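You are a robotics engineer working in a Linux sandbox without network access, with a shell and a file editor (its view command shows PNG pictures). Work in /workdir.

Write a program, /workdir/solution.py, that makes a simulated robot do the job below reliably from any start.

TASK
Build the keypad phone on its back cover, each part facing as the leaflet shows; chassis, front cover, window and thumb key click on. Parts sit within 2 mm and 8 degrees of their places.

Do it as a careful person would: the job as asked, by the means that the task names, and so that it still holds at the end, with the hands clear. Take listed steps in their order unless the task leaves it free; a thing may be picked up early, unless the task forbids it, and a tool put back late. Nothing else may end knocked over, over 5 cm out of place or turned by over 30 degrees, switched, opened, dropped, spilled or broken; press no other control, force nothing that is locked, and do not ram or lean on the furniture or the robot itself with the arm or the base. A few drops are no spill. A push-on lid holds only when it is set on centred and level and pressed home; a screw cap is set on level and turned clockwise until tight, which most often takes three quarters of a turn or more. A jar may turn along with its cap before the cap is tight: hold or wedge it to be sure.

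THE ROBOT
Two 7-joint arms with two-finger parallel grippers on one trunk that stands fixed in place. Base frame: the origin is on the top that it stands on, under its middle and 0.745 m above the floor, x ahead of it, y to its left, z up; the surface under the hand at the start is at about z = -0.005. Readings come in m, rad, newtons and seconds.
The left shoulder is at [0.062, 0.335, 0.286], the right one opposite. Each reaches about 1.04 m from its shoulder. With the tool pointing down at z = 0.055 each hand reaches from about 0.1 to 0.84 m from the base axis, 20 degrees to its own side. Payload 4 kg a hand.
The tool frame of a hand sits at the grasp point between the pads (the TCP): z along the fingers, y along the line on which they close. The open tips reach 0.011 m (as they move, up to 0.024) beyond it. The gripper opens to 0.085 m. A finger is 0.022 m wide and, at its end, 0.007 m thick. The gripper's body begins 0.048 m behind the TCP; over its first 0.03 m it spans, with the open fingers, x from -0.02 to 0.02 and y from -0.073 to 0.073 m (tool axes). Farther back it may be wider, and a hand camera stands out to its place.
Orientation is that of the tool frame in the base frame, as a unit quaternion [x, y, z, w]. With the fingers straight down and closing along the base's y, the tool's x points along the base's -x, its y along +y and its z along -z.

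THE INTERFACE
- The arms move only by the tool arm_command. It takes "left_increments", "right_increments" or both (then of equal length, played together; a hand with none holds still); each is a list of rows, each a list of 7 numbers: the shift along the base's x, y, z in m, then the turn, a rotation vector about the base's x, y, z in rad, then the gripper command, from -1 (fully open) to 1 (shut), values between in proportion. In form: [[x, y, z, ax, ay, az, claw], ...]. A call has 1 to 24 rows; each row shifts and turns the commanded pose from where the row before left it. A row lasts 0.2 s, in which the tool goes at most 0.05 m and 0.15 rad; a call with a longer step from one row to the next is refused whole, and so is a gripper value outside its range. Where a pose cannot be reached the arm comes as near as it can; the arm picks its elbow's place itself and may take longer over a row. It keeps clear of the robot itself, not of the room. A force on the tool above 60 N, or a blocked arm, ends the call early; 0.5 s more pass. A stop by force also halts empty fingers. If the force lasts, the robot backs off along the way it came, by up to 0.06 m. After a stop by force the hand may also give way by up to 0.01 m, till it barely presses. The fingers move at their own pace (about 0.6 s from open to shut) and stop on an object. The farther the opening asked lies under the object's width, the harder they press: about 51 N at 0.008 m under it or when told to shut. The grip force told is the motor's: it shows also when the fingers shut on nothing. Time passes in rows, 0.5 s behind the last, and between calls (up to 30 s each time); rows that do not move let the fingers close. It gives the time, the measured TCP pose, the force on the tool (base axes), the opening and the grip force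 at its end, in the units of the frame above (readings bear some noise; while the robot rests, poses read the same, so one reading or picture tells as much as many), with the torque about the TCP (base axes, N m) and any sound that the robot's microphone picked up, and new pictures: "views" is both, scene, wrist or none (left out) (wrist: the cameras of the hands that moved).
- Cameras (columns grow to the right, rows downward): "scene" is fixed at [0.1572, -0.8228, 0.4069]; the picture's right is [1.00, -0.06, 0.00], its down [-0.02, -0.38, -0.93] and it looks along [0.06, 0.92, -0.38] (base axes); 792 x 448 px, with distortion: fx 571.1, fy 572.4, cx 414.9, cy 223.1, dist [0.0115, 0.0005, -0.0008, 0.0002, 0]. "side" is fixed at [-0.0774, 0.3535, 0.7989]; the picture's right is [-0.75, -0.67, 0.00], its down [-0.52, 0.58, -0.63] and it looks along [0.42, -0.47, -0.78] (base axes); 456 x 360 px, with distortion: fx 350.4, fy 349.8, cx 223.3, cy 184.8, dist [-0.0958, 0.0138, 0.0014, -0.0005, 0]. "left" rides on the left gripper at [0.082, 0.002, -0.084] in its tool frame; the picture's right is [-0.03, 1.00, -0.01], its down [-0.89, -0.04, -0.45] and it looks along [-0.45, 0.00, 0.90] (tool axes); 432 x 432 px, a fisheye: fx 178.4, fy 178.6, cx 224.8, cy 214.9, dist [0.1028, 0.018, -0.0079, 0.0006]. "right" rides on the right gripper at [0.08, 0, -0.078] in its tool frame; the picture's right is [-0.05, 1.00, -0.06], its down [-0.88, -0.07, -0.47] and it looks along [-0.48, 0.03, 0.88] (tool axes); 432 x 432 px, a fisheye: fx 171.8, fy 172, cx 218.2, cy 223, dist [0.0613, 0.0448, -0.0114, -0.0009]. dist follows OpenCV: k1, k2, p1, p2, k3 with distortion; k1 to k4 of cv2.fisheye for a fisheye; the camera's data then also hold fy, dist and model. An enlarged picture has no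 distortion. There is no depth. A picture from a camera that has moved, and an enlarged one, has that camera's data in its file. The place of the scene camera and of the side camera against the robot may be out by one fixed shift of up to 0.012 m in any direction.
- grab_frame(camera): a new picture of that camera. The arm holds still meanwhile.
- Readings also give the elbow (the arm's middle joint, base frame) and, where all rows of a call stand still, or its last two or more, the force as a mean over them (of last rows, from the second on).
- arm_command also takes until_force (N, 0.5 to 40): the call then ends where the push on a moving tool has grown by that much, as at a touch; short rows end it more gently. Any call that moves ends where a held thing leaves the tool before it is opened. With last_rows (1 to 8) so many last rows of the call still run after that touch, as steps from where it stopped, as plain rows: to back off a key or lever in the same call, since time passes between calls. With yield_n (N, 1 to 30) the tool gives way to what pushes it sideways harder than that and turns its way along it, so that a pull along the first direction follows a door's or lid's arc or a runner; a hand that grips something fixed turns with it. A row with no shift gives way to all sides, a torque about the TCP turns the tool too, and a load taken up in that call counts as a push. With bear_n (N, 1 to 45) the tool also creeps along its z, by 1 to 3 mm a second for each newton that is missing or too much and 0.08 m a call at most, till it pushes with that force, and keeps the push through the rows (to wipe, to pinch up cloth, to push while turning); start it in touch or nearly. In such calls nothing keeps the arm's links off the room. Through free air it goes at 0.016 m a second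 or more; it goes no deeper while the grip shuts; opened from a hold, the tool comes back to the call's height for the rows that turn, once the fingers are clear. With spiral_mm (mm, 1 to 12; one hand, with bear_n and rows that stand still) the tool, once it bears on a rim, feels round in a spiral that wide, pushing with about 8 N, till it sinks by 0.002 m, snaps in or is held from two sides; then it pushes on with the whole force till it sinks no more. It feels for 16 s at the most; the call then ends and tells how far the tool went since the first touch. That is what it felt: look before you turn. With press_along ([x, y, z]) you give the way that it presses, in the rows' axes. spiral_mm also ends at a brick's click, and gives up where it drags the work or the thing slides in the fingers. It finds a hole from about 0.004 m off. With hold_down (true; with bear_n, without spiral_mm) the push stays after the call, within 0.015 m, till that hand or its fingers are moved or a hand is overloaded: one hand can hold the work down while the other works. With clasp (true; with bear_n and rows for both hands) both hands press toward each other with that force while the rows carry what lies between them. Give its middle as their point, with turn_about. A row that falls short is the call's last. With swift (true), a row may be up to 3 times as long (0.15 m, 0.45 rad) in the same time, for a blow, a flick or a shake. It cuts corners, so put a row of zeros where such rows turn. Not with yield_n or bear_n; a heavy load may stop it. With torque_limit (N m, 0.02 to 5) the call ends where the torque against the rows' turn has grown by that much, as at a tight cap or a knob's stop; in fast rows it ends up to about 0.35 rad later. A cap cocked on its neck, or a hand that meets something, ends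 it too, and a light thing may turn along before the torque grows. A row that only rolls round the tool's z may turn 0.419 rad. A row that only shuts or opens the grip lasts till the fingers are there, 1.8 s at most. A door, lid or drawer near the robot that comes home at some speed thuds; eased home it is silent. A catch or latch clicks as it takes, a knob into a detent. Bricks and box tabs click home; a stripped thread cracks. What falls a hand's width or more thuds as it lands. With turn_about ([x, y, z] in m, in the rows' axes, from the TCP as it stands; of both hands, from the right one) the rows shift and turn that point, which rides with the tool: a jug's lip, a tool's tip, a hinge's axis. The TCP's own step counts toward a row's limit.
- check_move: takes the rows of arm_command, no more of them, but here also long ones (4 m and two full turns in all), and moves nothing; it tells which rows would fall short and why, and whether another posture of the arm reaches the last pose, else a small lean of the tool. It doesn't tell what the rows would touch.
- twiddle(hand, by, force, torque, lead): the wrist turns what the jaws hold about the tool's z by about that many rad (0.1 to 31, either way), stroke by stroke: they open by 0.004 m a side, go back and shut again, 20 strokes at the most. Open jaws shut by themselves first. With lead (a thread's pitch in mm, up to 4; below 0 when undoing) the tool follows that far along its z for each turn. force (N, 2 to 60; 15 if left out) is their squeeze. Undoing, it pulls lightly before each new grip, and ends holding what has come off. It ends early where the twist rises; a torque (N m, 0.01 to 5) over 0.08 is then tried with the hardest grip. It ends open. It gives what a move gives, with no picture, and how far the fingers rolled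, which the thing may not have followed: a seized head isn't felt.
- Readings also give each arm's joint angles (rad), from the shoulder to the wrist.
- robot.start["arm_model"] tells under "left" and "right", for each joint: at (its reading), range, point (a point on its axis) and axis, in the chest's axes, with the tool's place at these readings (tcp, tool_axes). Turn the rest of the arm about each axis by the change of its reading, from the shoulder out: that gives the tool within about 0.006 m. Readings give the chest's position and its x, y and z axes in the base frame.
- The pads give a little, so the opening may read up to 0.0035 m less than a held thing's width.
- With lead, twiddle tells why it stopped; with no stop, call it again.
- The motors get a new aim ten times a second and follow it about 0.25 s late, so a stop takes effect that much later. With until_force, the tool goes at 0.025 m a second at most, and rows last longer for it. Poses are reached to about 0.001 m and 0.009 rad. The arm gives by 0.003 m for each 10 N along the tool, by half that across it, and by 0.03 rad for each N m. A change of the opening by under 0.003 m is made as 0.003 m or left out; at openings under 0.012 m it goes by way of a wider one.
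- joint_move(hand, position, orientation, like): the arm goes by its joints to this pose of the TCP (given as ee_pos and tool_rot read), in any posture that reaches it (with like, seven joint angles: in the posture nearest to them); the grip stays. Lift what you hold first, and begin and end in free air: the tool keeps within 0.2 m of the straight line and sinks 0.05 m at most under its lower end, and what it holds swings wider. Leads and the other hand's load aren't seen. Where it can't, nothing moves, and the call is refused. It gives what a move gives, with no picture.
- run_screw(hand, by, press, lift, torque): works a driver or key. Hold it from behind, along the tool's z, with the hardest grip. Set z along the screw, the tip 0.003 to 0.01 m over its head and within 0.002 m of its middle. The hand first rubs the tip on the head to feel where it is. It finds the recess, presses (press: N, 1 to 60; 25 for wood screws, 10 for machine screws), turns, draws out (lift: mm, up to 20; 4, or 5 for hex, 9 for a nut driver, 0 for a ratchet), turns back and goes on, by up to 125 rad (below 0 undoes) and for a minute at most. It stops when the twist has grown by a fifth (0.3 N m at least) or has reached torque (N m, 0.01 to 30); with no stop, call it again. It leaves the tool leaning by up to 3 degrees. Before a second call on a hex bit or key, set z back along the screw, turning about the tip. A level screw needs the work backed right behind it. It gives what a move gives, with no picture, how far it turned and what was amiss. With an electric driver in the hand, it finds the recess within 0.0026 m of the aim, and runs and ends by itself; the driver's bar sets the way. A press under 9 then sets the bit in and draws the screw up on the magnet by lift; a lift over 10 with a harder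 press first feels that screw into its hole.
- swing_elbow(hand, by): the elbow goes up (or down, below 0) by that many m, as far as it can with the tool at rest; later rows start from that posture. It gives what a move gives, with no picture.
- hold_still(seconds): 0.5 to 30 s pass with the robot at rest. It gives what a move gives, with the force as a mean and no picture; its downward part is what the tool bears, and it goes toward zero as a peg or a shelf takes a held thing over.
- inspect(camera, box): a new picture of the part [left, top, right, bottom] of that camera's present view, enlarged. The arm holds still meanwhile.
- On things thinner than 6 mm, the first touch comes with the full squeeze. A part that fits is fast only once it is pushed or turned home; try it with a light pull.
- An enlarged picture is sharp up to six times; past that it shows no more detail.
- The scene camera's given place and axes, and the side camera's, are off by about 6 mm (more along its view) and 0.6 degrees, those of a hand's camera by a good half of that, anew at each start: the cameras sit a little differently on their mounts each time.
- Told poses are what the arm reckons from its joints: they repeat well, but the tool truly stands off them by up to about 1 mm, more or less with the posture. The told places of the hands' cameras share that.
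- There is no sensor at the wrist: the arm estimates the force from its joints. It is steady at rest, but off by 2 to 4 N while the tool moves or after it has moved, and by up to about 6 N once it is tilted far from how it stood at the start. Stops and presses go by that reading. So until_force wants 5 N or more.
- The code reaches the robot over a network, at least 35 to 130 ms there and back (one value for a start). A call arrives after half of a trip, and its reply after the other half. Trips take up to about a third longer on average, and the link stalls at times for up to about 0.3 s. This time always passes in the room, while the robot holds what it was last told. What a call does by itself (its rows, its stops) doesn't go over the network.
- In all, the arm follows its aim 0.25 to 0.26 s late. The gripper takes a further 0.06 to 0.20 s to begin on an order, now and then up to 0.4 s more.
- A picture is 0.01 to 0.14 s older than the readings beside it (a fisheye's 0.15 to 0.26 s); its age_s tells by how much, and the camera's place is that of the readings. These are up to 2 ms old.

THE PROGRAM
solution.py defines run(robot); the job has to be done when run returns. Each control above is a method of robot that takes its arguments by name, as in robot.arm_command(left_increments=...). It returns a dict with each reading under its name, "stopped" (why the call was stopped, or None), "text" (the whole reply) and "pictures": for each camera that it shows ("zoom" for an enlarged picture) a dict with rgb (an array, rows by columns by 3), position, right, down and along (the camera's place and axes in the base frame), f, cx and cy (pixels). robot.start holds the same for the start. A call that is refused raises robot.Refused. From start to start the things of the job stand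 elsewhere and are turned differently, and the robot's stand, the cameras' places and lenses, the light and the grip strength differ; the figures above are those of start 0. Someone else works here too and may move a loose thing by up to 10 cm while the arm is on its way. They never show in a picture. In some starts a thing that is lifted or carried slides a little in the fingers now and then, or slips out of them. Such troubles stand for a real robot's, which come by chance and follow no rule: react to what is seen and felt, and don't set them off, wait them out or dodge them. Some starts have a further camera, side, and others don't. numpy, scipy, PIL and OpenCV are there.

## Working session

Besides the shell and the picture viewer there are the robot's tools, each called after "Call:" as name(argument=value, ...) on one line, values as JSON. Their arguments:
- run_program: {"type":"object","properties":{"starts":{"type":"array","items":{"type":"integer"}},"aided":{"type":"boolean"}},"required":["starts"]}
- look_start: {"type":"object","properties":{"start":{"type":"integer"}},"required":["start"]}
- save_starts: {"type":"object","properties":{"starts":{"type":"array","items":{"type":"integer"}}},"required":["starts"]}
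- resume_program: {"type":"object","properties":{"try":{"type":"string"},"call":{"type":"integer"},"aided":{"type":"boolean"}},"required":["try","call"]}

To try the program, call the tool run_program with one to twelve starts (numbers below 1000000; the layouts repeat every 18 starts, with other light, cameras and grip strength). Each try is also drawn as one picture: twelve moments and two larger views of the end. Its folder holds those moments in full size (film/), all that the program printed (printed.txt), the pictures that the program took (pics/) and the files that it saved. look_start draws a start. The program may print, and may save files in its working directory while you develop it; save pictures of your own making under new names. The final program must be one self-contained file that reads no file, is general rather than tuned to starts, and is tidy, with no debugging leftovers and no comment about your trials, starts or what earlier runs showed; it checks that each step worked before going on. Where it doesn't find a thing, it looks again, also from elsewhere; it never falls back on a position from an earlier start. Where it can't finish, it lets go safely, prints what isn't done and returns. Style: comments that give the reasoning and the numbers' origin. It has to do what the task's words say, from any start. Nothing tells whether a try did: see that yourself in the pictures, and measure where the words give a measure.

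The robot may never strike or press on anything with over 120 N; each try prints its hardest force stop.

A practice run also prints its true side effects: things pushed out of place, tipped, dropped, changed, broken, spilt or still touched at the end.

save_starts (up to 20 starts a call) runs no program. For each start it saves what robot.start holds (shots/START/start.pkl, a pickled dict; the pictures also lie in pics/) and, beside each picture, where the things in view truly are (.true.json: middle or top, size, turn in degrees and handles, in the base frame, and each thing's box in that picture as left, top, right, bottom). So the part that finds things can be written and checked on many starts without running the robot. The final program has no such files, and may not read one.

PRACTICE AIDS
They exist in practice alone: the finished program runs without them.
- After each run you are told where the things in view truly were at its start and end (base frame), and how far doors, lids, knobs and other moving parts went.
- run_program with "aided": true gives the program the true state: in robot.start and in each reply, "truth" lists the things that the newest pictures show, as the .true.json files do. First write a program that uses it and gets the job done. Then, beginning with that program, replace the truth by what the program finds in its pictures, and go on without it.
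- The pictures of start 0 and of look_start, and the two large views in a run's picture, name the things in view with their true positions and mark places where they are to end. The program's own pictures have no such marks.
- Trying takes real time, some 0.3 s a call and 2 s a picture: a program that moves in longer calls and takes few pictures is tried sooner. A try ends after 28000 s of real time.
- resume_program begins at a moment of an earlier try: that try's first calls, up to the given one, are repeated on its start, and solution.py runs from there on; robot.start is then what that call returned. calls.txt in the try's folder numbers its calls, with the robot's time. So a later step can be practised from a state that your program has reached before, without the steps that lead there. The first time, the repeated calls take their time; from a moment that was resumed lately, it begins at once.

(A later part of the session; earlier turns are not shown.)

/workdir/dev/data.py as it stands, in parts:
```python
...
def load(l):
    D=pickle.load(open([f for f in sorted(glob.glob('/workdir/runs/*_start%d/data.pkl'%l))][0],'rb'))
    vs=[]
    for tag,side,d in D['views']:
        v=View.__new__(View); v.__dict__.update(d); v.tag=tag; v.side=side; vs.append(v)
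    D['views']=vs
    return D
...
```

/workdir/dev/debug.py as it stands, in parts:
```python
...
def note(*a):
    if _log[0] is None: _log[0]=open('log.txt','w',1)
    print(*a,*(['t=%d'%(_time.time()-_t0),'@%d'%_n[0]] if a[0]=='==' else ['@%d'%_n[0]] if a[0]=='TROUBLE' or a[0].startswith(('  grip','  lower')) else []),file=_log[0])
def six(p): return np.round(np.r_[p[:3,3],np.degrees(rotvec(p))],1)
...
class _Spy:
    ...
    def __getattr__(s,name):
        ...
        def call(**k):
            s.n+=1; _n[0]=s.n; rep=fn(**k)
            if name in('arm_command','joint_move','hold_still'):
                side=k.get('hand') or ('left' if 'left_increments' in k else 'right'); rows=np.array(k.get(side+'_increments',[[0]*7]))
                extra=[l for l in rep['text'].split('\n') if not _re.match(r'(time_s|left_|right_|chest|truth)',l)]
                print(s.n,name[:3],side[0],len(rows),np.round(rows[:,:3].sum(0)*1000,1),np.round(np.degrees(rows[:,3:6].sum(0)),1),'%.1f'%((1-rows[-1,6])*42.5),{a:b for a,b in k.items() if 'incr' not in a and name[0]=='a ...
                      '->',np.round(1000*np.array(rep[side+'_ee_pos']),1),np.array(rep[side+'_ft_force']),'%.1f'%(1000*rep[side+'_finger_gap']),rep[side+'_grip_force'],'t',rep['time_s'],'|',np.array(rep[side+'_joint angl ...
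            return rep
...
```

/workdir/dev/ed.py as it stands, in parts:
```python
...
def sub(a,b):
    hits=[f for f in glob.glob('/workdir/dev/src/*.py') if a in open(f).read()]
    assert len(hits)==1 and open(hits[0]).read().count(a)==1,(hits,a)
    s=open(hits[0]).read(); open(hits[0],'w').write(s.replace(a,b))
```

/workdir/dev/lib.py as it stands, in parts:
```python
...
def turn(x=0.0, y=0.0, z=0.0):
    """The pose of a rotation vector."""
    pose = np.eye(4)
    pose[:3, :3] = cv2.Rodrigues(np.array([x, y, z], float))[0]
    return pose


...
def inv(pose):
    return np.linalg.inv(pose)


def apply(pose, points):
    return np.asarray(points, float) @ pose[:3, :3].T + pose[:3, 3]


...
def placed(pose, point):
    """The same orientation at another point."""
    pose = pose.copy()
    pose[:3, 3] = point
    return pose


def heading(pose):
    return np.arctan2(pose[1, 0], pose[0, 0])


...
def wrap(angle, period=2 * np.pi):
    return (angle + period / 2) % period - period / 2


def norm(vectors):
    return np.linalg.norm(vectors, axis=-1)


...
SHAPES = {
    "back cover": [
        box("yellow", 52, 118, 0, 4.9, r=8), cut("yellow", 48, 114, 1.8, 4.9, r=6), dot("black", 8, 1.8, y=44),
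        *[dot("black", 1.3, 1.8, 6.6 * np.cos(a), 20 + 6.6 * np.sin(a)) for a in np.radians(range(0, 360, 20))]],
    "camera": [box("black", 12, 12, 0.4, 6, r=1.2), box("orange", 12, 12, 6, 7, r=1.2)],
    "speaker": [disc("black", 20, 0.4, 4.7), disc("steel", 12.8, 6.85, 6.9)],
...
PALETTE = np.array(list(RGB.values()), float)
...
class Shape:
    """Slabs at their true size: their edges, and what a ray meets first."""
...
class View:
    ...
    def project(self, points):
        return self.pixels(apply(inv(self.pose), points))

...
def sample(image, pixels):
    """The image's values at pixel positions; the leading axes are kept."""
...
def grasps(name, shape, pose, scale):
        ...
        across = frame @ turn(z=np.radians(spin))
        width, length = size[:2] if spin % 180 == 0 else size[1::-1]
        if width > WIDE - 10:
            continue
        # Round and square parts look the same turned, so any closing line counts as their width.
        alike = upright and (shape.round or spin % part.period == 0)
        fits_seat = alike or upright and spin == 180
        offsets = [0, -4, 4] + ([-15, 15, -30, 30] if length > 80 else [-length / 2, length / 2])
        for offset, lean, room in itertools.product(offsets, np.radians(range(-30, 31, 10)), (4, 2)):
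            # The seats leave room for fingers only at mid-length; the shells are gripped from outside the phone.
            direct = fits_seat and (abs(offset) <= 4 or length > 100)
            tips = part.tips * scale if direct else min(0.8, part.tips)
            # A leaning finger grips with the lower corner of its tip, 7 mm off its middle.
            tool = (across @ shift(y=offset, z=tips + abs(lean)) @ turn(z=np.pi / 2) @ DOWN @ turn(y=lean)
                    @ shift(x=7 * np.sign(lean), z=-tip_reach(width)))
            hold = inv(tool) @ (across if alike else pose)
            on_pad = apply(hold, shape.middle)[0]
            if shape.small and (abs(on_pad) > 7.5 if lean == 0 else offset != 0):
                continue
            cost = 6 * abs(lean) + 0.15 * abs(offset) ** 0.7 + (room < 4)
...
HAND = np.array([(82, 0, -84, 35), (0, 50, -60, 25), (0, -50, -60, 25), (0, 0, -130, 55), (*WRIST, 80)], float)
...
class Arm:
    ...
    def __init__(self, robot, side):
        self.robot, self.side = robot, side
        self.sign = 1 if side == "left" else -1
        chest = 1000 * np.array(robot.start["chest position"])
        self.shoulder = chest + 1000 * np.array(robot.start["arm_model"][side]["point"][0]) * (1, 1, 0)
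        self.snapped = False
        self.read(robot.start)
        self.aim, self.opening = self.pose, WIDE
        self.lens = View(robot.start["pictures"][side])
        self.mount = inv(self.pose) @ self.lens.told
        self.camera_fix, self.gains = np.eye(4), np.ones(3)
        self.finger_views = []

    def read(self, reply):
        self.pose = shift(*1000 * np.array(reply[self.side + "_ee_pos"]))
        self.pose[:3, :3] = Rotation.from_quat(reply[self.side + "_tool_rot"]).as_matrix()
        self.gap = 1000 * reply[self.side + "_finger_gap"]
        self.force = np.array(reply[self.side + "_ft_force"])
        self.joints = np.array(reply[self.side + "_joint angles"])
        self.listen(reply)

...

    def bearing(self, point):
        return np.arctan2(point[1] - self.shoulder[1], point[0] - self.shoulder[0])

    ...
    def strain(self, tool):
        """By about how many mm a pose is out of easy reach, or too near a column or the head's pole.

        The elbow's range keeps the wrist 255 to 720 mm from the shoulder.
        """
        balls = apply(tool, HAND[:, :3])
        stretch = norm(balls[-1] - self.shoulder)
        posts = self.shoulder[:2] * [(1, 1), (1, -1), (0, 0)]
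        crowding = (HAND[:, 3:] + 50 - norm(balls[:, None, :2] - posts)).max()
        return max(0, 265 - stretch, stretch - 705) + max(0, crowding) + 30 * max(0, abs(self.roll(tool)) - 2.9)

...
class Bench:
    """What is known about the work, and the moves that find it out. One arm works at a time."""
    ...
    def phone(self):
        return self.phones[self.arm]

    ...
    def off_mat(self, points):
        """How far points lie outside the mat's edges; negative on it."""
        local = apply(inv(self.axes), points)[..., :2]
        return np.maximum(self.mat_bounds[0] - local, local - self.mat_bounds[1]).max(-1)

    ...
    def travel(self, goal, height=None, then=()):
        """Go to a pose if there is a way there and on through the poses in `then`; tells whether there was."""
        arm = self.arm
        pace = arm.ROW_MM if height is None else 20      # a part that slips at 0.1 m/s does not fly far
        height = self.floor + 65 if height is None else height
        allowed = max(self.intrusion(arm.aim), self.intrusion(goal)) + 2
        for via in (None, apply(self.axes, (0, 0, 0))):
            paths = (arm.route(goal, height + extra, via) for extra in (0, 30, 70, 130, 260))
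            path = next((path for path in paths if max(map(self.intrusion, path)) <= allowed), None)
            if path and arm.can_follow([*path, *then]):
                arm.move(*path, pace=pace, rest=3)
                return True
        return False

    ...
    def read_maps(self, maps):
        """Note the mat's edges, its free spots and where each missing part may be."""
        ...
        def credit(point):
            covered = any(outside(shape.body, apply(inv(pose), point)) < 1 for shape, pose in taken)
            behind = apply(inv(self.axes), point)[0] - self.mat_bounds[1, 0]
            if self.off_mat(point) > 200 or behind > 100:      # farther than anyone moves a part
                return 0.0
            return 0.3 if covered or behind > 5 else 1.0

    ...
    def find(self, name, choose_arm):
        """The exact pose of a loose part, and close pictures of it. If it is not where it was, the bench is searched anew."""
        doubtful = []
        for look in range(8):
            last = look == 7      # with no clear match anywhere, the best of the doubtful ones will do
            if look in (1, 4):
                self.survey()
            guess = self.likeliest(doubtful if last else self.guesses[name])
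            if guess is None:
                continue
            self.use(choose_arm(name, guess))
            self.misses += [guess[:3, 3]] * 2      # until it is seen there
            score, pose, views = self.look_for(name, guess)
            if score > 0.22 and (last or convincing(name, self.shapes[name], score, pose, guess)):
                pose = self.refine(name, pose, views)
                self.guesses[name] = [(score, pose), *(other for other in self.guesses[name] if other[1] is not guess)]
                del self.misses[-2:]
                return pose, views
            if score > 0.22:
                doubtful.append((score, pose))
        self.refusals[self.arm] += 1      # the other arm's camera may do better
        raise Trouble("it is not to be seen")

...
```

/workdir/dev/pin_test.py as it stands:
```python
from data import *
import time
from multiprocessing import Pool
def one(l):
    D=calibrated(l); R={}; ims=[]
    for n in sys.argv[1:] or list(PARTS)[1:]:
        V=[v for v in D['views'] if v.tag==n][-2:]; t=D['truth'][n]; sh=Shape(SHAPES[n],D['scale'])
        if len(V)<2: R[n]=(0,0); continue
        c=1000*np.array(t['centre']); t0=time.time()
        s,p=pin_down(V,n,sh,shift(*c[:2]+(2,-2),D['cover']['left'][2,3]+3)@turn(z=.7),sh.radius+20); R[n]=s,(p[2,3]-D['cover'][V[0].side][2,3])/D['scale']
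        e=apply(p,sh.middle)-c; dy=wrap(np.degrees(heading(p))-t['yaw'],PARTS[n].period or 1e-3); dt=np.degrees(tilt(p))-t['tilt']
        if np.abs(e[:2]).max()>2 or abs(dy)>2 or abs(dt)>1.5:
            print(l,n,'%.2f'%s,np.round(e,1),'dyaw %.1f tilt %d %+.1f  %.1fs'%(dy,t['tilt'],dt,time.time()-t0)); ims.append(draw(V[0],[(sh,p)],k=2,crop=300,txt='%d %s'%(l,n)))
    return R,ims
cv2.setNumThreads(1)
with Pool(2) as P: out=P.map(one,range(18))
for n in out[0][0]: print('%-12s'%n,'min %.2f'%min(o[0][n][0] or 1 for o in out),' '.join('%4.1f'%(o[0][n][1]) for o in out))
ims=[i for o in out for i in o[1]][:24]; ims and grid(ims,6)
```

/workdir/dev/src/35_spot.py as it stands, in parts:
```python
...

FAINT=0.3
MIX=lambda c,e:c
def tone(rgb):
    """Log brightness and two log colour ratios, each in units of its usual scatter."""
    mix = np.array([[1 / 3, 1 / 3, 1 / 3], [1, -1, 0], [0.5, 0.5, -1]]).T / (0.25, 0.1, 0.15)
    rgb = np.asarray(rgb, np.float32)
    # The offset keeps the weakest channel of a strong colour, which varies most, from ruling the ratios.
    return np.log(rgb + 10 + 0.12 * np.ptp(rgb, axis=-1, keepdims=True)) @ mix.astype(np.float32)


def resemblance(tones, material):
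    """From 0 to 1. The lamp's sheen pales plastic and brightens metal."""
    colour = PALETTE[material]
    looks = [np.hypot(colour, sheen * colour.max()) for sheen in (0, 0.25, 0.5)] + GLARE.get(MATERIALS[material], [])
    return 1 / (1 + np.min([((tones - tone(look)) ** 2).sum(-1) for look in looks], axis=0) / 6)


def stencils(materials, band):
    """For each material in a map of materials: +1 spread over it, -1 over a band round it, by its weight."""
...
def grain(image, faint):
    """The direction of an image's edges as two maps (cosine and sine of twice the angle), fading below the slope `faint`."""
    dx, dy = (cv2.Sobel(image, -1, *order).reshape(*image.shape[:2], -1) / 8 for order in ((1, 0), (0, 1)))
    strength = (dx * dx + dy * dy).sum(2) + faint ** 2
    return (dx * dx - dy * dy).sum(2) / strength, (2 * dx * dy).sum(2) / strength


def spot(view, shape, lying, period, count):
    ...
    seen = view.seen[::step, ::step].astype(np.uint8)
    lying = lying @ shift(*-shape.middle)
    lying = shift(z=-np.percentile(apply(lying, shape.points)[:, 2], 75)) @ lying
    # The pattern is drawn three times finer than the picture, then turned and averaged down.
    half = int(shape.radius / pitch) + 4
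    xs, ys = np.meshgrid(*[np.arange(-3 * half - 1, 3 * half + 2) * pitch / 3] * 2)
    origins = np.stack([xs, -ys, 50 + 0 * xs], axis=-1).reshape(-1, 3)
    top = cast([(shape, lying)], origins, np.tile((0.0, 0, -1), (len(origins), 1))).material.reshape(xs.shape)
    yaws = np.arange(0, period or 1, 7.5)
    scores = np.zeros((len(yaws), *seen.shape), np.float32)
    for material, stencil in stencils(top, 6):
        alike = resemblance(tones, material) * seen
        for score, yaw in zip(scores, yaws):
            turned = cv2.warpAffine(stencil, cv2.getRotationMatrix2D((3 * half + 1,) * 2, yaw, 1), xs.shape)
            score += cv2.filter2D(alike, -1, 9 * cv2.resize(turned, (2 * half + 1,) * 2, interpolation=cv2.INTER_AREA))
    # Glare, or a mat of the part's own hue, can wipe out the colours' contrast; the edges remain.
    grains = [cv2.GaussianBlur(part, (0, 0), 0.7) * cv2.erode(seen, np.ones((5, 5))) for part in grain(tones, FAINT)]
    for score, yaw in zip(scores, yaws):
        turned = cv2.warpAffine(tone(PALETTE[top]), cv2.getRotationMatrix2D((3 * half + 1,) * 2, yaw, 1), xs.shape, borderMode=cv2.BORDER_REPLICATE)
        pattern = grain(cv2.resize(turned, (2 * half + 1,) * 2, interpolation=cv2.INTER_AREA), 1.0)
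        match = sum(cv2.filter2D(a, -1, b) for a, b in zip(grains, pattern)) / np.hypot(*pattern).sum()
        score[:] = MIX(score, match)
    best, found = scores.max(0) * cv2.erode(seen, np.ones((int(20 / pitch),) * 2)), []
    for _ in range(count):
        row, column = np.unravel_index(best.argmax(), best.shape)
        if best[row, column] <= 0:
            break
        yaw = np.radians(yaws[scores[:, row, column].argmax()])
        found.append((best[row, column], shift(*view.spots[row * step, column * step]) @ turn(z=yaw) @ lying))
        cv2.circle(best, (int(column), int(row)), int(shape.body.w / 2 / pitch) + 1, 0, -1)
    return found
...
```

```bash
cat /tmp/bash_jobs.1000/5b56b5df5b11/stdout | sed 's/, /,/g; s/0\././g'
```

```text
back cover  col [0,0,0] m1.17/1.47 | e.2 [2,2,2] m.94/1.03 | e.4 [1,1,1] m.94/1.02 | c+e.2 [0,0,0] m1.17/1.40 | c+e.4 [0,0,0] m1.17/1.43 | c+2e.3 [1,1,1] m1.08/1.24 |
camera      col [0,0,0] m1.73/2.17 | e.2 [0,0,0] m1.07/1.13 | e.4 [0,0,0] m1.15/1.25 | c+e.2 [0,0,0] m1.49/1.70 | c+e.4 [0,0,0] m1.52/1.78 | c+2e.3 [0,0,0] m1.37/1.49 |
speaker     col [1,1,1] m1.05/1.67 | e.2 [0,0,0] m1.22/1.38 | e.4 [0,0,0] m1.28/1.48 | c+e.2 [0,0,0] m1.49/1.66 | c+e.4 [0,0,0] m1.63/1.89 | c+2e.3 [0,0,0] m1.43/1.72 |
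battery     col [20,20,20] m.63/1.44 | e.2 [0,1,11] m1.11/1.33 | e.4 [1,2,11] m1.02/1.21 | c+e.2 [1,1,1] m1.10/1.45 | c+e.4 [2,2,2] m1.06/1.36 | c+2e.3 [0,0,1] m1.10/1.38 |
chassis     col [0,0,0] m1.49/1.59 | e.2 [0,1,1] m1.01/1.09 | e.4 [1,1,2] m.93/1.03 | c+e.2 [0,0,0] m1.50/1.58 | c+e.4 [0,0,0] m1.49/1.58 | c+2e.3 [0,0,0] m1.30/1.41 |
buzzer      col [1,1,20] m1.05/1.50 | e.2 [0,0,20] m1.04/1.08 | e.4 [0,0,20] m1.05/1.13 | c+e.2 [0,0,20] m1.08/1.19 | c+e.4 [0,1,20] m1.11/1.24 | c+2e.3 [0,0,20] m1.07/1.17 |
earpiece    col [0,0,0] m1.72/2.24 | e.2 [0,0,0] m1.41/1.47 | e.4 [0,0,0] m1.42/1.71 | c+e.2 [0,0,0] m1.80/2.04 | c+e.4 [0,0,0] m1.88/2.30 | c+2e.3 [0,0,0] m1.70/1.97 |
board       col [0,0,0] m1.86/2.19 | e.2 [0,0,0] m1.30/1.80 | e.4 [0,0,0] m1.34/1.83 | c+e.2 [0,0,0] m1.90/2.27 | c+e.4 [0,0,0] m1.87/2.28 | c+2e.3 [0,0,0] m1.77/2.16 |
screen      col [0,0,0] m1.91/2.56 | e.2 [2,2,4] m.98/1.05 | e.4 [2,2,3] m.99/1.07 | c+e.2 [0,0,0] m1.42/1.62 | c+e.4 [0,0,0] m1.45/1.72 | c+2e.3 [0,0,0] m1.23/1.36 |
keypad      col [0,0,0] m1.36/1.98 | e.2 [0,0,0] m1.17/1.25 | e.4 [0,0,0] m1.15/1.29 | c+e.2 [0,0,0] m1.30/1.49 | c+e.4 [0,0,0] m1.36/1.57 | c+2e.3 [0,0,0] m1.30/1.42 |
front cover col [0,0,0] m1.63/1.84 | e.2 [0,0,0] m1.51/1.59 | e.4 [0,0,0] m1.59/1.67 | c+e.2 [0,0,0] m1.57/1.74 | c+e.4 [0,0,0] m1.63/1.80 | c+2e.3 [0,0,0] m1.59/1.74 |
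window      col [1,1,1] m1.02/1.62 | e.2 [2,2,3] m.97/1.02 | e.4 [3,3,4] m.90/.98 | c+e.2 [0,1,1] m1.05/1.17 | c+e.4 [1,1,2] m1.04/1.16 | c+2e.3 [1,1,2] m1.01/1.10 |
thumb key   col [6,8,9] m.92/1.10 | e.2 [2,3,3] m.91/.94 | e.4 [2,3,3] m.84/.90 | c+e.2 [0,0,0] m1.06/1.16 | c+e.4 [0,0,1] m1.06/1.17 | c+2e.3 [1,1,1] m1.02/1.11 |
```

```bash
cd /workdir && cat > dev/_e.py <<'E'
from ed import sub
import re
sub("FAINT=0.3\nMIX=lambda c,e:c\n","")
s=open('/workdir/dev/src/35_spot.py').read()
a=s.index("    yaws = np.arange(0, period or 1, 7.5)"); b=s.index("    best, found = scores.max(0)")
sub(s[a:b],'''
    def turned(pattern, yaw):
        pattern = cv2.warpAffine(pattern, cv2.getRotationMatrix2D((3 * half + 1,) * 2, yaw, 1), xs.shape,
                                 borderMode=cv2.BORDER_REPLICATE)
        return cv2.resize(pattern, (2 * half + 1,) * 2, interpolation=cv2.INTER_AREA)

    # Colours and edges count alike: glare, or a mat of the part's own hue, leaves only the edges.
    colours = [(resemblance(tones, material) * seen, 9 * stencil) for material, stencil in stencils(top, 6)]
    edges = [cv2.GaussianBlur(layer, (0, 0), 0.7) * cv2.erode(seen, np.ones((5, 5))) for layer in grain(tones, 0.2)]
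    drawing = tone(PALETTE[top])
    yaws = np.arange(0, period or 1, 7.5)
    scores = np.zeros((len(yaws), *seen.shape), np.float32)
    for score, yaw in zip(scores, yaws):
        lines = grain(turned(drawing, yaw), 1.0)
        layers = [*((alike, turned(stencil, yaw)) for alike, stencil in colours), *zip(edges, lines / np.hypot(*lines).sum())]
        score += sum(cv2.filter2D(layer, -1, pattern) for layer, pattern in layers) / 2
''')
sub('''    strength = (dx * dx + dy * dy).sum(2) + faint ** 2
    return (dx * dx - dy * dy).sum(2) / strength, (2 * dx * dy).sum(2) / strength
''','''    return np.stack([dx * dx - dy * dy, 2 * dx * dy]).sum(-1) / ((dx * dx + dy * dy).sum(-1) + faint ** 2)
''')
# leans
sub('''        for offset, lean, room in itertools.product(offsets, np.radians(range(-30, 31, 10)), (4, 2)):
            # The seats leave room for fingers only at mid-length; the shells are gripped from outside the phone.
            direct = fits_seat and (abs(offset) <= 4 or length > 100)
''','''        # Near a column the hand has to lean, and it can lean farther back than toward its camera.
        for offset, lean, room in itertools.product(offsets, np.radians(range(-30, 51, 10)), (4, 2)):
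            # The seats leave room for fingers only at mid-length; the shells are gripped from outside the phone.
            direct = fits_seat and (abs(offset) <= 4 or length > 100) and abs(lean) < (0.4 if shape.small else 0.6)
''')
sub('''        self.snapped = False
        self.read(robot.start)''','''        self.posts = self.shoulder[:2] * [(1, 1), (1, -1), (0, 0)]      # both arms' columns and the head's pole
        self.snapped = False
        self.read(robot.start)''')
sub('''        posts = self.shoulder[:2] * [(1, 1), (1, -1), (0, 0)]
        crowding = (HAND[:, 3:] + 50 - norm(balls[:, None, :2] - posts)).max()''','''        crowding = (HAND[:, 3:] + 50 - norm(balls[:, None, :2] - self.posts)).max()''')
sub('''            if self.off_mat(point) > 200 or behind > 100:      # farther than anyone moves a part
                return 0.0
''','''            on_robot = np.abs(point[:2] - self.arm.posts).max(1).min() < 55      # its feet are 100 mm square
            if on_robot or self.off_mat(point) > 200 or behind > 100:      # farther than anyone moves a part
                return 0.0
''')
sub('''    def bearing(self, point):''','''    def raise_elbow(self):
        """Wide turns of the hand swing the elbow out sideways, where it could meet the wall."""
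        if abs(self.joints[2]) > 0.5:
            before = self.joints  #DEV
            with contextlib.suppress(self.robot.Refused):
                self.read(self.robot.swing_elbow(hand=self.side, by=0.2))
                note("   elbow", before, self.joints, six(inv(self.aim) @ self.pose))  #DEV
                self.aim = self.pose

    def bearing(self, point):''')
sub('''        arm = self.arm
        pace = arm.ROW_MM''','''        arm = self.arm
        arm.raise_elbow()
        pace = arm.ROW_MM''')
sub('''            self.misses += [guess[:3, 3]] * 2      # until it is seen there
''','''            self.misses.append(guess[:3, 3])      # also if the arm does not get there
''')
sub('''                del self.misses[-2:]
                return pose, views
''','''                self.misses.pop()
                return pose, views
            self.misses.append(guess[:3, 3])
''')
E
dev/py dev/_e.py && sed -i "s/('arm_command','joint_move','hold_still')/('arm_command','joint_move','hold_still','swing_elbow')/" dev/debug.py && dev/build.sh dev/debug.py
cat > dev/top1.py <<'E'
from data import *
from multiprocessing import Pool
import types
def one(f):
    b=pickle.load(open(f,'rb')); B=Bench.__new__(Bench); lib.note=lambda *a:None
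    class A: posts=np.array([(62,335),(62,-335),(0,0)])
    B.arm=A; p=b['phone']; B.phones={A:p}; B.scale=b['scale']; B.shapes={n:Shape(s,B.scale) for n,s in SHAPES.items()}; B.seated=['back cover']; B.guesses={}
    B.axes=placed(turn(z=wrap(heading(p)+np.pi/2,np.pi)),p[:3,3]); beside=apply(p,[(x,y,0) for x in(-42,-36,36,42) for y in range(-60,61,6)])
    B.mat_colours={A:np.median([sample(v.rgb,v.project(beside)) for v in b['maps']],axis=(0,1))}; B.mat_bounds=np.array([(-100,-260),(120,260)])
    B.read_maps(b['maps']); out={}
    for n,g in B.guesses.items():
        d=[norm((apply(q,B.shapes[n].middle)-b['truth'][n][0])[:2])<10 for s,q in g]
        out[n]=(max([s for (s,q),x in zip(g,d) if x]+[0]),max([s for (s,q),x in zip(g,d) if not x]+[0]))
    return out
F=[f for f in sorted(glob.glob('/tmp/bench/*.pkl')) if '/c' not in f]; cv2.setNumThreads(1)
with Pool(2) as P: O=P.map(one,F,1)
for n in O[0]:
    r=np.array([o[n] for o in O]); k=np.argsort(r[:,0]/(r[:,1]+.01))[:4]
    print('%-12s'%n,'median %d/%d'%tuple(100*np.median(r,0)),'worst',' '.join('%s:%d/%d'%(F[i][11:-4],*100*r[i]) for i in k))
E
(dev/py dev/top1.py > /tmp/top1.txt 2>&1; dev/py dev/pin_test.py > /tmp/pin.txt 2>&1) &
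sleep 90; cat /tmp/top1.txt
```

```text
(no output)
```

```bash
cd /workdir; grep -c "raise_elbow\|grain(" solution.py; cat /tmp/top1.txt /tmp/pin.txt; ps aux --sort=-%cpu | head -3 | cut -c1-60,130-200
```

```text
5
10 chassis 0.85 [ 2.1 -0.3 -3. ] dyaw -0.3 tilt 0 +0.0  2.8s
camera       min 0.57  6.7  6.6  6.5  7.0  5.5  6.8  7.7  7.4  7.1  6.9  7.1  6.6  0.0  7.0  6.9  7.1  7.3  7.9
speaker      min 0.61  7.0  0.1  0.2  0.5 -0.4  7.1  0.7 -0.4  4.5  0.7 -0.2 -0.3 -0.3  0.4 -0.4  0.3  0.0 -0.1
battery      min 0.55  6.8  7.1  0.6  6.9  6.9  6.9  7.5  7.4  7.2  7.3  7.0  6.7  7.0  7.3  6.7  7.0  7.1  6.7
chassis      min 0.66 -0.3  0.0 -1.6 -0.4 -0.7 -0.5  0.1 -0.4  0.1 -0.0  0.0 -0.3 -0.3 -1.3 -0.4 -0.4 -1.6 -0.1
earpiece     min 0.48  0.2  0.1  6.8  6.7 -0.2  0.5  0.1  7.0 -0.1  4.2  6.9 -0.3  0.6  0.1  7.6  6.9  7.1  6.8
buzzer       min 0.52  0.1 -0.2  7.0  6.8  0.1  0.4 -0.8  6.9 -0.4 -0.5  7.3 -0.0 -0.0  0.0  6.9  6.9  7.1  6.2
board        min 0.53  6.9  7.0  6.9  7.0  6.9  7.0  6.6  6.9  6.9  6.4  6.9  6.8  6.9  7.1  7.1  7.1  6.9  6.8
keypad       min 0.60  7.1  7.1  7.0  7.2  7.2  7.7  7.0  0.7  7.0  6.8 -0.0  7.3  7.4  7.0  5.5  6.9  6.1  5.9
screen       min 0.64  7.5  7.1  7.0  6.4  6.9  7.1  6.9  7.6  6.8  7.1  7.3  7.6  6.4  7.7  7.3  7.2  7.3  7.2
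front cover  min 0.46 -0.3  0.1  0.1 -0.2 -0.2 -0.4  0.4 -0.1  0.2 -4.0 -0.1 -0.5  0.0 -0.1 -0.1  0.2  0.2 -0.1
window       min 0.58  0.0  7.3  7.0  6.4  7.0  7.1  6.9  7.6  6.8  7.3  7.1  7.3  6.8  6.9  6.9  7.2  7.0  6.9
thumb key    min 0.43 -0.1  0.3 -0.1  7.1  0.2  0.1 -0.3 -0.4  6.7  0.1  6.7 -0.4  0.2 -0.2  0.2  0.2 -0.7 -0.5
USER       PID %CPU %MEM    VSZ   RSS TTY      STAT START   
agent    10345 98.7  5.0 620704 207176 ?       Rl   05:55   v/bin/python3.13 dev/top1.py
agent    10346 98.4  3.0 529220 122944 ?       Rl   05:55   v/bin/python3.13 dev/top1.py
```

Call:
run_program(starts=[102,129,40,138])

```text
start 102: the program ran to its end; ended at 865 s after 625 calls; force stops 0; side effects: none; picture: runs/035_start102/film.png
truly, at the start (base frame, m): phone battery middle [0.173, 0.164, 0.005], turned -44.0 degrees; loudspeaker middle [0.138, 0.197, -0.002], turned -33.0 degrees; camera module middle [0.074, 0.252, 0.005], turned -46.0 degrees; buzzer motor middle [0.272, 0.035, -0.002], turned -60.0 degrees; earpiece middle [0.298, 0.007, -0.002], turned -46.0 degrees; main board middle [0.254, -0.073, 0.004], turned -59.0 degrees; screen module middle [0.277, -0.138, 0.003], turned -43.0 degrees; keypad middle [0.329, -0.102, 0.006], turned -46.0 degrees; chassis middle [0.029, 0.183, 0.001], turned -35.0 degrees; front cover middle [0.1, 0.087, 0.0], turned -52.0 degrees; screen window middle [0.312, -0.212, 0.003], turned -48.0 degrees; thumb key middle [0.368, -0.035, -0.003], turned 70.0 degrees; keypad phone leaflet middle [0.409, 0.177, 0.132], turned -44.0 degrees; back cover middle [0.176, 0.019, -0.002], turned -46.0 degrees
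truly, at the end (base frame, m): phone battery middle [0.173, 0.164, 0.005], turned -44.0 degrees; loudspeaker middle [0.138, 0.197, -0.002], turned -33.0 degrees; camera module middle [0.391, -0.131, 0.001], turned 135.0 degrees; buzzer motor middle [0.272, 0.035, -0.002], turned -60.0 degrees; earpiece middle [0.298, 0.007, -0.002], turned -46.0 degrees; main board middle [0.254, -0.073, 0.004], turned -59.0 degrees; screen module middle [0.277, -0.138, 0.003], turned -43.0 degrees; keypad middle [0.329, -0.102, 0.006], turned -46.0 degrees; chassis middle [0.029, 0.183, 0.001], turned -35.0 degrees; front cover middle [0.1, 0.087, 0.0], turned -52.0 degrees; screen window middle [0.312, -0.212, 0.003], turned -48.0 degrees; thumb key middle [0.368, -0.035, -0.003], turned 70.0 degrees
camera: the right arm finds no way to grip it
camera: stopped in row 11 (left hand): the arm was blocked (upper arm on something outside); the commanded pose is now the measured one
camera: stopped in row 10 (left hand): the arm was blocked (upper arm on something outside); the commanded pose is now the measured one
camera: stopped in row 1 (left hand): the arm was blocked (upper arm on something outside); the commanded pose is now the measured one
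Not fitted: camera, speaker, battery, chassis, earpiece, buzzer, board, keypad, screen, front cover, window, thumb key

start 129: the program ran to its end; ended at 823 s after 635 calls; force stops 0; side effects: none; picture: runs/035_start129/film.png
truly, at the start (base frame, m): phone battery middle [0.329, 0.052, 0.013], turned -92.0 degrees; loudspeaker middle [0.322, 0.14, 0.006], turned -100.0 degrees; camera module middle [0.309, -0.259, 0.013], turned -93.0 degrees; buzzer motor middle [0.314, -0.15, 0.013], turned -93.0 degrees; earpiece middle [0.312, -0.205, 0.013], turned -93.0 degrees; main board middle [0.2, -0.146, 0.012], turned -95.0 degrees; screen module middle [0.166, -0.242, 0.011], turned -92.0 degrees; keypad middle [0.241, -0.231, 0.014], turned -93.0 degrees; chassis middle [0.204, 0.112, 0.009], turned -114.0 degrees; front cover middle [0.205, 0.221, 0.008], turned 41.0 degrees; screen window middle [0.162, -0.306, 0.011], turned -103.0 degrees; thumb key middle [0.331, 0.183, 0.012], turned -93.0 degrees; keypad phone leaflet middle [0.52, -0.02, 0.13], turned -95.0 degrees; back cover middle [0.232, -0.046, 0.006], turned -93.0 degrees; blue small plug middle [0.224, 0.346, 0.003], turned 170.0 degrees; green round plug middle [0.266, 0.395, 0.004], turned 177.0 degrees
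truly, at the end (base frame, m): phone battery middle [0.207, -0.045, 0.008], turned -92.0 degrees; loudspeaker middle [0.252, -0.047, 0.008], turned -40.0 degrees; camera module middle [0.276, -0.048, 0.008], turned -92.0 degrees; buzzer motor middle [0.279, -0.035, 0.018], turned -2.0 degrees; earpiece middle [0.278, -0.057, 0.018], turned -92.0 degrees; main board middle [0.223, -0.047, 0.017], turned -92.0 degrees; screen module middle [0.247, -0.048, 0.02], turned -92.0 degrees; keypad middle [0.2, -0.045, 0.022], turned -92.0 degrees; chassis middle [0.232, -0.046, 0.014], turned -92.0 degrees; front cover middle [0.232, -0.046, 0.02], turned -91.0 degrees; screen window middle [0.247, -0.047, 0.026], turned -91.0 degrees; thumb key middle [0.211, -0.046, 0.027], turned -95.0 degrees
battery: stopped in row 2 (left hand): the held thing left the tool; the commanded pose is now the measured one
The phone is built.

start 40: the program ran to its end; ended at 748 s after 574 calls; force stops 0; side effects: none; picture: runs/035_start40/film.png
truly, at the start (base frame, m): phone battery middle [0.389, 0.164, 0.01], turned -92.0 degrees; loudspeaker middle [0.353, 0.236, 0.003], turned -72.0 degrees; camera module middle [0.37, 0.291, 0.01], turned -84.0 degrees; buzzer motor middle [0.395, -0.058, 0.002], turned -105.0 degrees; earpiece middle [0.393, -0.122, 0.002], turned -100.0 degrees; main board middle [0.287, -0.067, 0.009], turned -76.0 degrees; screen module middle [0.258, -0.157, 0.009], turned -74.0 degrees; keypad middle [0.342, -0.153, 0.011], turned -84.0 degrees; chassis middle [0.24, 0.312, 0.006], turned -104.0 degrees; front cover middle [0.257, 0.176, 0.005], turned 97.0 degrees; screen window middle [0.272, -0.241, 0.008], turned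 -89.0 degrees; thumb key middle [0.37, -0.214, 0.002], turned 46.0 degrees; keypad phone leaflet middle [0.548, 0.035, 0.121], turned -87.0 degrees; back cover middle [0.304, 0.037, 0.003], turned -84.0 degrees; blue small plug middle [0.229, 0.423, -0.001], turned 162.0 degrees; green round plug middle [0.271, 0.479, 0.0], turned -174.0 degrees
truly, at the end (base frame, m): phone battery middle [0.278, 0.035, 0.005], turned -85.0 degrees; loudspeaker middle [0.325, 0.04, 0.005], turned -70.0 degrees; camera module middle [0.349, 0.042, 0.005], turned -84.0 degrees; earpiece middle [0.353, 0.033, 0.015], turned -84.0 degrees; main board middle [0.295, 0.037, 0.014], turned -84.0 degrees; screen module middle [0.319, 0.039, 0.017], turned -84.0 degrees; keypad middle [0.27, 0.034, 0.019], turned -84.0 degrees; chassis middle [0.304, 0.038, 0.011], turned -84.0 degrees; front cover middle [0.304, 0.038, 0.017], turned -84.0 degrees; screen window middle [0.319, 0.039, 0.023], turned -84.0 degrees; thumb key middle [0.282, 0.035, 0.024], turned 51.0 degrees
The phone is built.

start 138: the program ran to its end; ended at 885 s after 661 calls; force stops 0; side effects: none; picture: runs/035_start138/film.png
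truly, at the start (base frame, m): phone battery middle [0.173, 0.164, 0.005], turned -44.0 degrees; loudspeaker middle [0.138, 0.197, -0.002], turned -33.0 degrees; camera module middle [0.074, 0.252, 0.005], turned -46.0 degrees; buzzer motor middle [0.272, 0.035, -0.002], turned -60.0 degrees; earpiece middle [0.298, 0.007, -0.002], turned -46.0 degrees; main board middle [0.254, -0.073, 0.004], turned -59.0 degrees; screen module middle [0.277, -0.138, 0.003], turned -43.0 degrees; keypad middle [0.329, -0.102, 0.006], turned -46.0 degrees; chassis middle [0.029, 0.183, 0.001], turned -35.0 degrees; front cover middle [0.1, 0.087, 0.0], turned -52.0 degrees; screen window middle [0.312, -0.212, 0.003], turned -48.0 degrees; thumb key middle [0.368, -0.035, -0.003], turned 70.0 degrees; keypad phone leaflet middle [0.409, 0.177, 0.132], turned -44.0 degrees
truly, at the end (base frame, m): phone battery middle [0.159, 0.003, 0.0], turned -46.0 degrees; loudspeaker middle [0.191, 0.033, 0.0], turned 11.0 degrees; camera module middle [0.209, 0.05, 0.0], turned -136.0 degrees; buzzer motor middle [0.202, 0.062, 0.01], turned -142.0 degrees; earpiece middle [0.217, 0.046, 0.01], turned -46.0 degrees; main board middle [0.171, 0.013, 0.009], turned -46.0 degrees; screen module middle [0.188, 0.03, 0.012], turned -46.0 degrees; keypad middle [0.153, -0.004, 0.014], turned -46.0 degrees; chassis middle [0.177, 0.02, 0.007], turned -46.0 degrees; front cover middle [0.177, 0.02, 0.012], turned -46.0 degrees; screen window middle [0.188, 0.03, 0.018], turned -46.0 degrees; thumb key middle [0.161, 0.004, 0.019], turned 107.0 degrees
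The phone is built.
```

```bash
cd /workdir; grep -v "spot\|servo" runs/035_start102/log.txt | sed -E 's/(right|left) hand would fall short: row [0-9, ]*//; s/the arm would meet//; s/ +/ /g' | cut -c1-140 | awk 'NR>7' | head -90; cat /tmp/top1.txt
```

```text
cover left [ 1.8 1.3 0.7 -0. -0.1 -0. ] [176.2 19.5 -4.4 0.2 0. -45.7] 1.0126 [0.78 0.64 0.7 0.66 0.84 0.89 0.73 0.78] 0.5487624567982384 0.
== camera t=195 @75
ARM right
 no way right [122.35 206.77 79.33] [14.29 0. ] (row 2: the other arm; short by 0.004 m a
 look camera [ 72.1 253.72 -0.38] 0.71 [ 73.7 252.5 2. 0. -0. 44.4] #0
 elbow [ 1.17 0.84 -0.5 1.46 0.46 0.96 1.59] [ 1.35 0.79 -0.17 1.47 0.16 0.9 1.82] [ 0.2 -0. 0.4 0. -0. 0. ]
 no way right [ 74.84 251.23 30.09] [134.36 20.03] (row 2: the other arm; short by
 no way right [ 74.84 251.23 30.09] [134.36 20.03] (row 13: the robot's body; short by 0.004 m and
 no way right [ 72.48 251.26 30.09] [44.36 20.01] (row 2: the robot's body; short by 0.02 m and 0
 no way right [ 72.48 251.26 30.09] [44.36 20.01] (row 13: the robot's body; short by 0.02 m and 
 no way right [ 71.78 254.36 29.82] [134.36 10.03] (row 2: the other arm; shor
 no way right [ 71.78 254.36 29.82] [134.36 10.03] (row 13: the robot's body; short by 0.017 m and
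 no way right [ 75.61 254.32 29.82] [44.36 10.01] (row 2: the robot's body; short by 0.022 m and 
 no way right [ 75.61 254.32 29.82] [44.36 10.01] (row 13: the robot's body; short by 0.032 m and
 no way right [ 75.61 254.32 29.82] [-135.64 10.01] (row 2: the other arm; short by 0.002 
 no way right [ 75.61 254.32 29.82] [-135.64 10.01] (row 13: the other arm; short by 0.039 m and 0.
 no way right [ 72.48 251.26 30.09] [-135.64 20.01] (row 2: the other arm; short by 0.002 
 no way right [ 72.48 251.26 30.09] [-135.64 20.01] (row 13: the other arm; short by 0.028 m and 0.
 no way right [ 69.39 248.24 27.75] [44.36 30.01] (row 2: the robot's body; short by 0.02 m and 0
 no way right [ 69.39 248.24 27.75] [44.36 30.01] (row 13: the robot's body; short by 0.016 m and
 no way right [ 77.86 248.14 27.75] [134.36 30.03] (row 2: the other arm; short by
 no way right [ 77.86 248.14 27.75] [134.36 30.03] (row 14: the robot's body; short by 0.007 m and 0.0 rad
 no way right [122.5 206.8 380. ] [14.36 0.16] (row 2: the other arm; short by 0.166 m and 0.0 rad; ano
TROUBLE camera the right arm finds no way to grip it @109
== camera t=224 @109
 no way right [123.92 205.48 79.33] [14.29 0. ] (row 2: the other arm; short by 0.001 m a
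 look camera [ 73.67 252.44 -0.38] 0.74 [ 73.6 252.3 1.8 0. -0. 44.4] #2
 elbow [ 1.16 0.85 -0.52 1.46 0.47 0.96 1.58] [ 1.34 0.79 -0.18 1.46 0.17 0.91 1.81] [-0. 0.1 -0.1 -0. 0. 0.1]
 no way right [ 74.8 251.07 30.02] [134.43 20.02] (row 2: the other arm; short by
 no way right [ 74.8 251.07 30.02] [134.43 20.02] (row 13: the robot's body; short by 0.004 m and
 no way right [ 72.45 251.09 30.02] [44.43 20.01] (row 2: the robot's body; short by 0.019 m and 
 no way right [ 72.45 251.09 30.02] [44.43 20.01] (row 13: the robot's body; short by 0.02 m and 
 no way right [ 71.74 254.19 29.75] [134.43 10.02] (row 2: the other arm; shor
 no way right [ 71.74 254.19 29.75] [134.43 10.02] (row 13: the robot's body; short by 0.016 m and
 no way right [ 75.57 254.15 29.75] [44.43 10.01] (row 2: the robot's body; short by 0.02 m and 0
 no way right [ 75.57 254.15 29.75] [44.43 10.01] (row 13: the robot's body; short by 0.031 m and
 no way right [ 75.57 254.15 29.75] [-135.57 10.01] (row 2: the other arm; short by 0.002 
 no way right [ 75.57 254.15 29.75] [-135.57 10.01] (row 13: the other arm; short by 0.041 m and 0.
 no way right [ 72.45 251.09 30.02] [-135.57 20.01] (row 2: the other arm; short by 0.002 
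 no way right [ 72.45 251.09 30.02] [-135.57 20.01] (row 13: the other arm; short by 0.025 m and 0.
 no way right [ 69.36 248.07 27.69] [44.43 30.01] (row 2: the robot's body; short by 0.019 m and 
 no way right [ 69.36 248.07 27.69] [44.43 30.01] (row 13: the robot's body; short by 0.017 m and
 no way right [ 77.83 247.98 27.69] [134.43 30.02] (row 2: the other arm; short by
 no way right [ 77.83 247.98 27.69] [134.43 30.02] (row 14: the robot's body; short by 0.005 m and 0.0 rad
 grasp 11.5 aside room 4 hold [-8.28 0. 25.17] yaw,lean [-45.57 50.02]
 there 0.78 [-0.1 -0.3 0. 0. -0. -0.1] #4
 grip 12.0 of 12.2 [-0.2 -0.5 0.6 -0.1 -0. -0.1] [ 2.8 -0.4 0.4] @144
 elbow [ 0.6 1.17 -0.86 1.84 -0.62 0.14 2.01] [ 0.97 0.94 -0.24 1.86 -1.53 0.63 2.68] [-0.3 -0.1 -0.1 0.1 0.1 -0.1]
 no way right [ 82.11 155.44 18.5 ] [14.29 40. ] (row 4: the robot's body; short by 0.003 m and 0.052 rad
 no way right [ 82.11 155.44 18.5 ] [14.29 40. ] (row 10: the robot's body; short by
 aside [172.23 105. 18.5 ] -15.709377961814768 [1.77 0.93 0.07 1.68 0.7 0.99 0.61]
 lower [-0.63 -0.1 1.6 ] behind 2.7 [-0.1 -3.7 6.6] gap 12.0 @154
== camera t=277 @157
ARM left
 look camera [189.4 99.93 -0.38] 0.78 [194.3 98.7 1.8 61. -80.9 -80.9] #5
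 elbow [ 1.78 0.57 0.92 2.22 -0.74 0.69 -1.11] [ 1.51 0.47 0.52 2.21 -0.44 0.56 -1.44] [-0.1 0.3 0.2 0. 0. -0. ]
 elbow [ 1.4 0.62 0.63 2.02 -0.57 0.68 -1.69] [ 1.08 0.56 0.18 2.01 -0.17 0.59 -2.09] [-0.2 0.3 -0.1 0. -0. 0. ]
 sides [np.float32(1.320695), np.float32(5.6623015)]
 elbow [ 0.23 0.69 -0.84 2.09 0.81 0.72 0.76] [ 0.58 0.54 -0.31 2.1 0.31 0.54 1.25] [ 0. 0. -0.1 0. 0. -0. ]
 !! None stopped in row 11 (left hand): the arm was blocked (upper arm on something outside); the commanded pose is now the measured one [24
TROUBLE camera stopped in row 11 (left hand): the arm was blocked (upper arm on something outside); the commanded pose is now the measured o
== camera t=306 @180
 elbow [ 0.08 0.85 -0.78 1.95 0.2 0.91 2.13] [ 0.48 0.69 -0.15 1.96 -0.31 0.93 2.67] [ 0.1 -0.1 -0.1 -0. 0. 0. ]
 look camera [191.16 99.62 -0.38] 0.77 [194.6 98.5 2.3 61. -80.9 -80.9] #7
 elbow [ 1.9 0.68 1.15 2.22 -0.9 0.83 -0.93] [ 1.38 0.45 0.35 2.2 -0.31 0.53 -1.57] [ 0.1 -0.4 0.4 0.3 -0. -0. ]
 sides [np.float32(1.2664422), np.float32(5.583797)]
 elbow [ 0.41 0.59 -0.56 2.1 0.56 0.6 1.01] [ 0.52 0.55 -0.4 2.1 0.41 0.56 1.16] [ 0. 0.1 0.3 0. -0. -0. ]
 !! None stopped in row 10 (left hand): the arm was blocked (upper arm on something outside); the commanded pose is now the measured one [25
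TROUBLE camera stopped in row 10 (left hand): the arm was blocked (upper arm on something outside); the commanded pose is now the measured o
== camera t=328 @199
 elbow [ 0.05 0.81 -0.82 2. 0.27 0.83 1.98] [ 0.44 0.64 -0.22 2.01 -0.26 0.83 2.54] [ 0.2 -0.3 -0.1 0.1 0. -0.1]
 look camera [191.14 99.41 -0.38] 0.76 [194.4 98.7 1.8 60.9 -80.9 -80.9] #9
 elbow [ 1.89 0.67 1.12 2.22 -0.89 0.81 -0.94] [ 1.27 0.44 0.21 2.2 -0.18 0.52 -1.7 ] [0.2 0.9 0. 0.1 0. 0. ]
 sides [np.float32(1.305978), np.float32(5.6439404)]
 elbow [ 0.32 0.63 -0.69 2.1 0.68 0.64 0.89] [ 0.7 0.52 -0.15 2.11 0.15 0.52 1.41] [ 0.2 -0.1 -0.2 0. 0. -0. ]
 grasp -15.0 turn room 4 hold [-5.9 0. 18.55] yaw,lean [-15.77 50. ]
 there 0.87 [-0.4 0. -0.4 -0. -0.2 0. ] #11
 grip 12.0 of 12.2 [ 0.3 -0.8 -0.5 -0.3 0.3 0.1] [-1.4 1. 12.9] @226
 elbow [ 0.28 1.09 -0.65 1.73 0.14 1.24 2.45] [ 0.51 0.98 -0.26 1.74 -0.14 1.24 2.77] [-2.7 -0.2 2.4 -0.1 -0.2 -0.1]
 !! None stopped in row 1 (left hand): the arm was blocked (upper arm on something outside); the commanded pose is now the measured one [277
TROUBLE camera stopped in row 1 (left hand): the arm was blocked (upper arm on something outside); the commanded pose is now the measured on
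 elbow [-0.34 0.61 -1.07 1.79 -0.43 1.15 1.85] [-0.07 0.45 -0.59 1.8 -0.67 1.3 2.11] [ 0.1 0.3 0.3 -0.1 0.1 -0.1]
 aside [ 378.97 -118.69 17.08] 134.29062203818523 [ 1.73 1.28 0.87 2.34 -3.06 1.11 2.13]
 lower [1.03 0.59 1.82] behind 3.3 [-0.8 -0.1 7.2] gap 12.0 @238
== camera t=388 @241
 elbow [ 1.78 1.23 0.97 2.39 -2.96 1.09 2.08] [ 1.69 1.13 0.82 2.39 -3.05 1.07 2.27] [-0.4 0.2 -0.1 0.1 0.3 -0.2]
 elbow [ 1.39 0.83 0.85 1.64 -0.72 1. 2.07] [ 1.12 0.72 0.37 1.63 -0.32 0.85 1.75] [-0.5 -0.1 0.4 -0.1 -0. 0.1]
 look camera [ 391.14 -129.54 -0.38] 0.69 [ 389.9 -128.2 2. 85.2 34.4 34.4] #12
 sides [np.float32(1.5148302), np.float32(5.3306675)]
 grasp -14.9 turn room 4 hold [-5.9 -0. 18.55] yaw,lean [133.64 49.99]
chassis      median 70/44 worst 44:70/46 48:73/48 26:74/48 9:68/44
front cover  median 46/27 worst 177:45/29 33:47/30 23:47/28 18:45/27
board        median 56/23 worst 29:47/24 23:56/28 34:57/27 44:46/22
battery      median 49/9 worst 37:45/25 26:42/17 19:47/18 34:43/16
window       median 63/30 worst 40:57/34 118:65/39 32:51/30 120:46/26
keypad       median 39/5 worst 9:33/10 44:37/11 28:43/13 24:38/11
screen       median 56/6 worst 28:41/6 21:44/6 23:46/6 129:44/6
speaker      median 64/30 worst 28:68/39 40:58/33 129:60/34 24:53/29
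camera       median 71/31 worst 18:65/40 36:62/36 120:69/40 29:60/34
earpiece     median 46/14 worst 45:41/30 9:38/24 26:43/26 118:45/26
buzzer       median 60/38 worst 45:15/31 9:48/40 20:52/42 179:49/39
thumb key    median 55/51 worst 45:15/50 31:53/56 48:47/49 102:50/53
```

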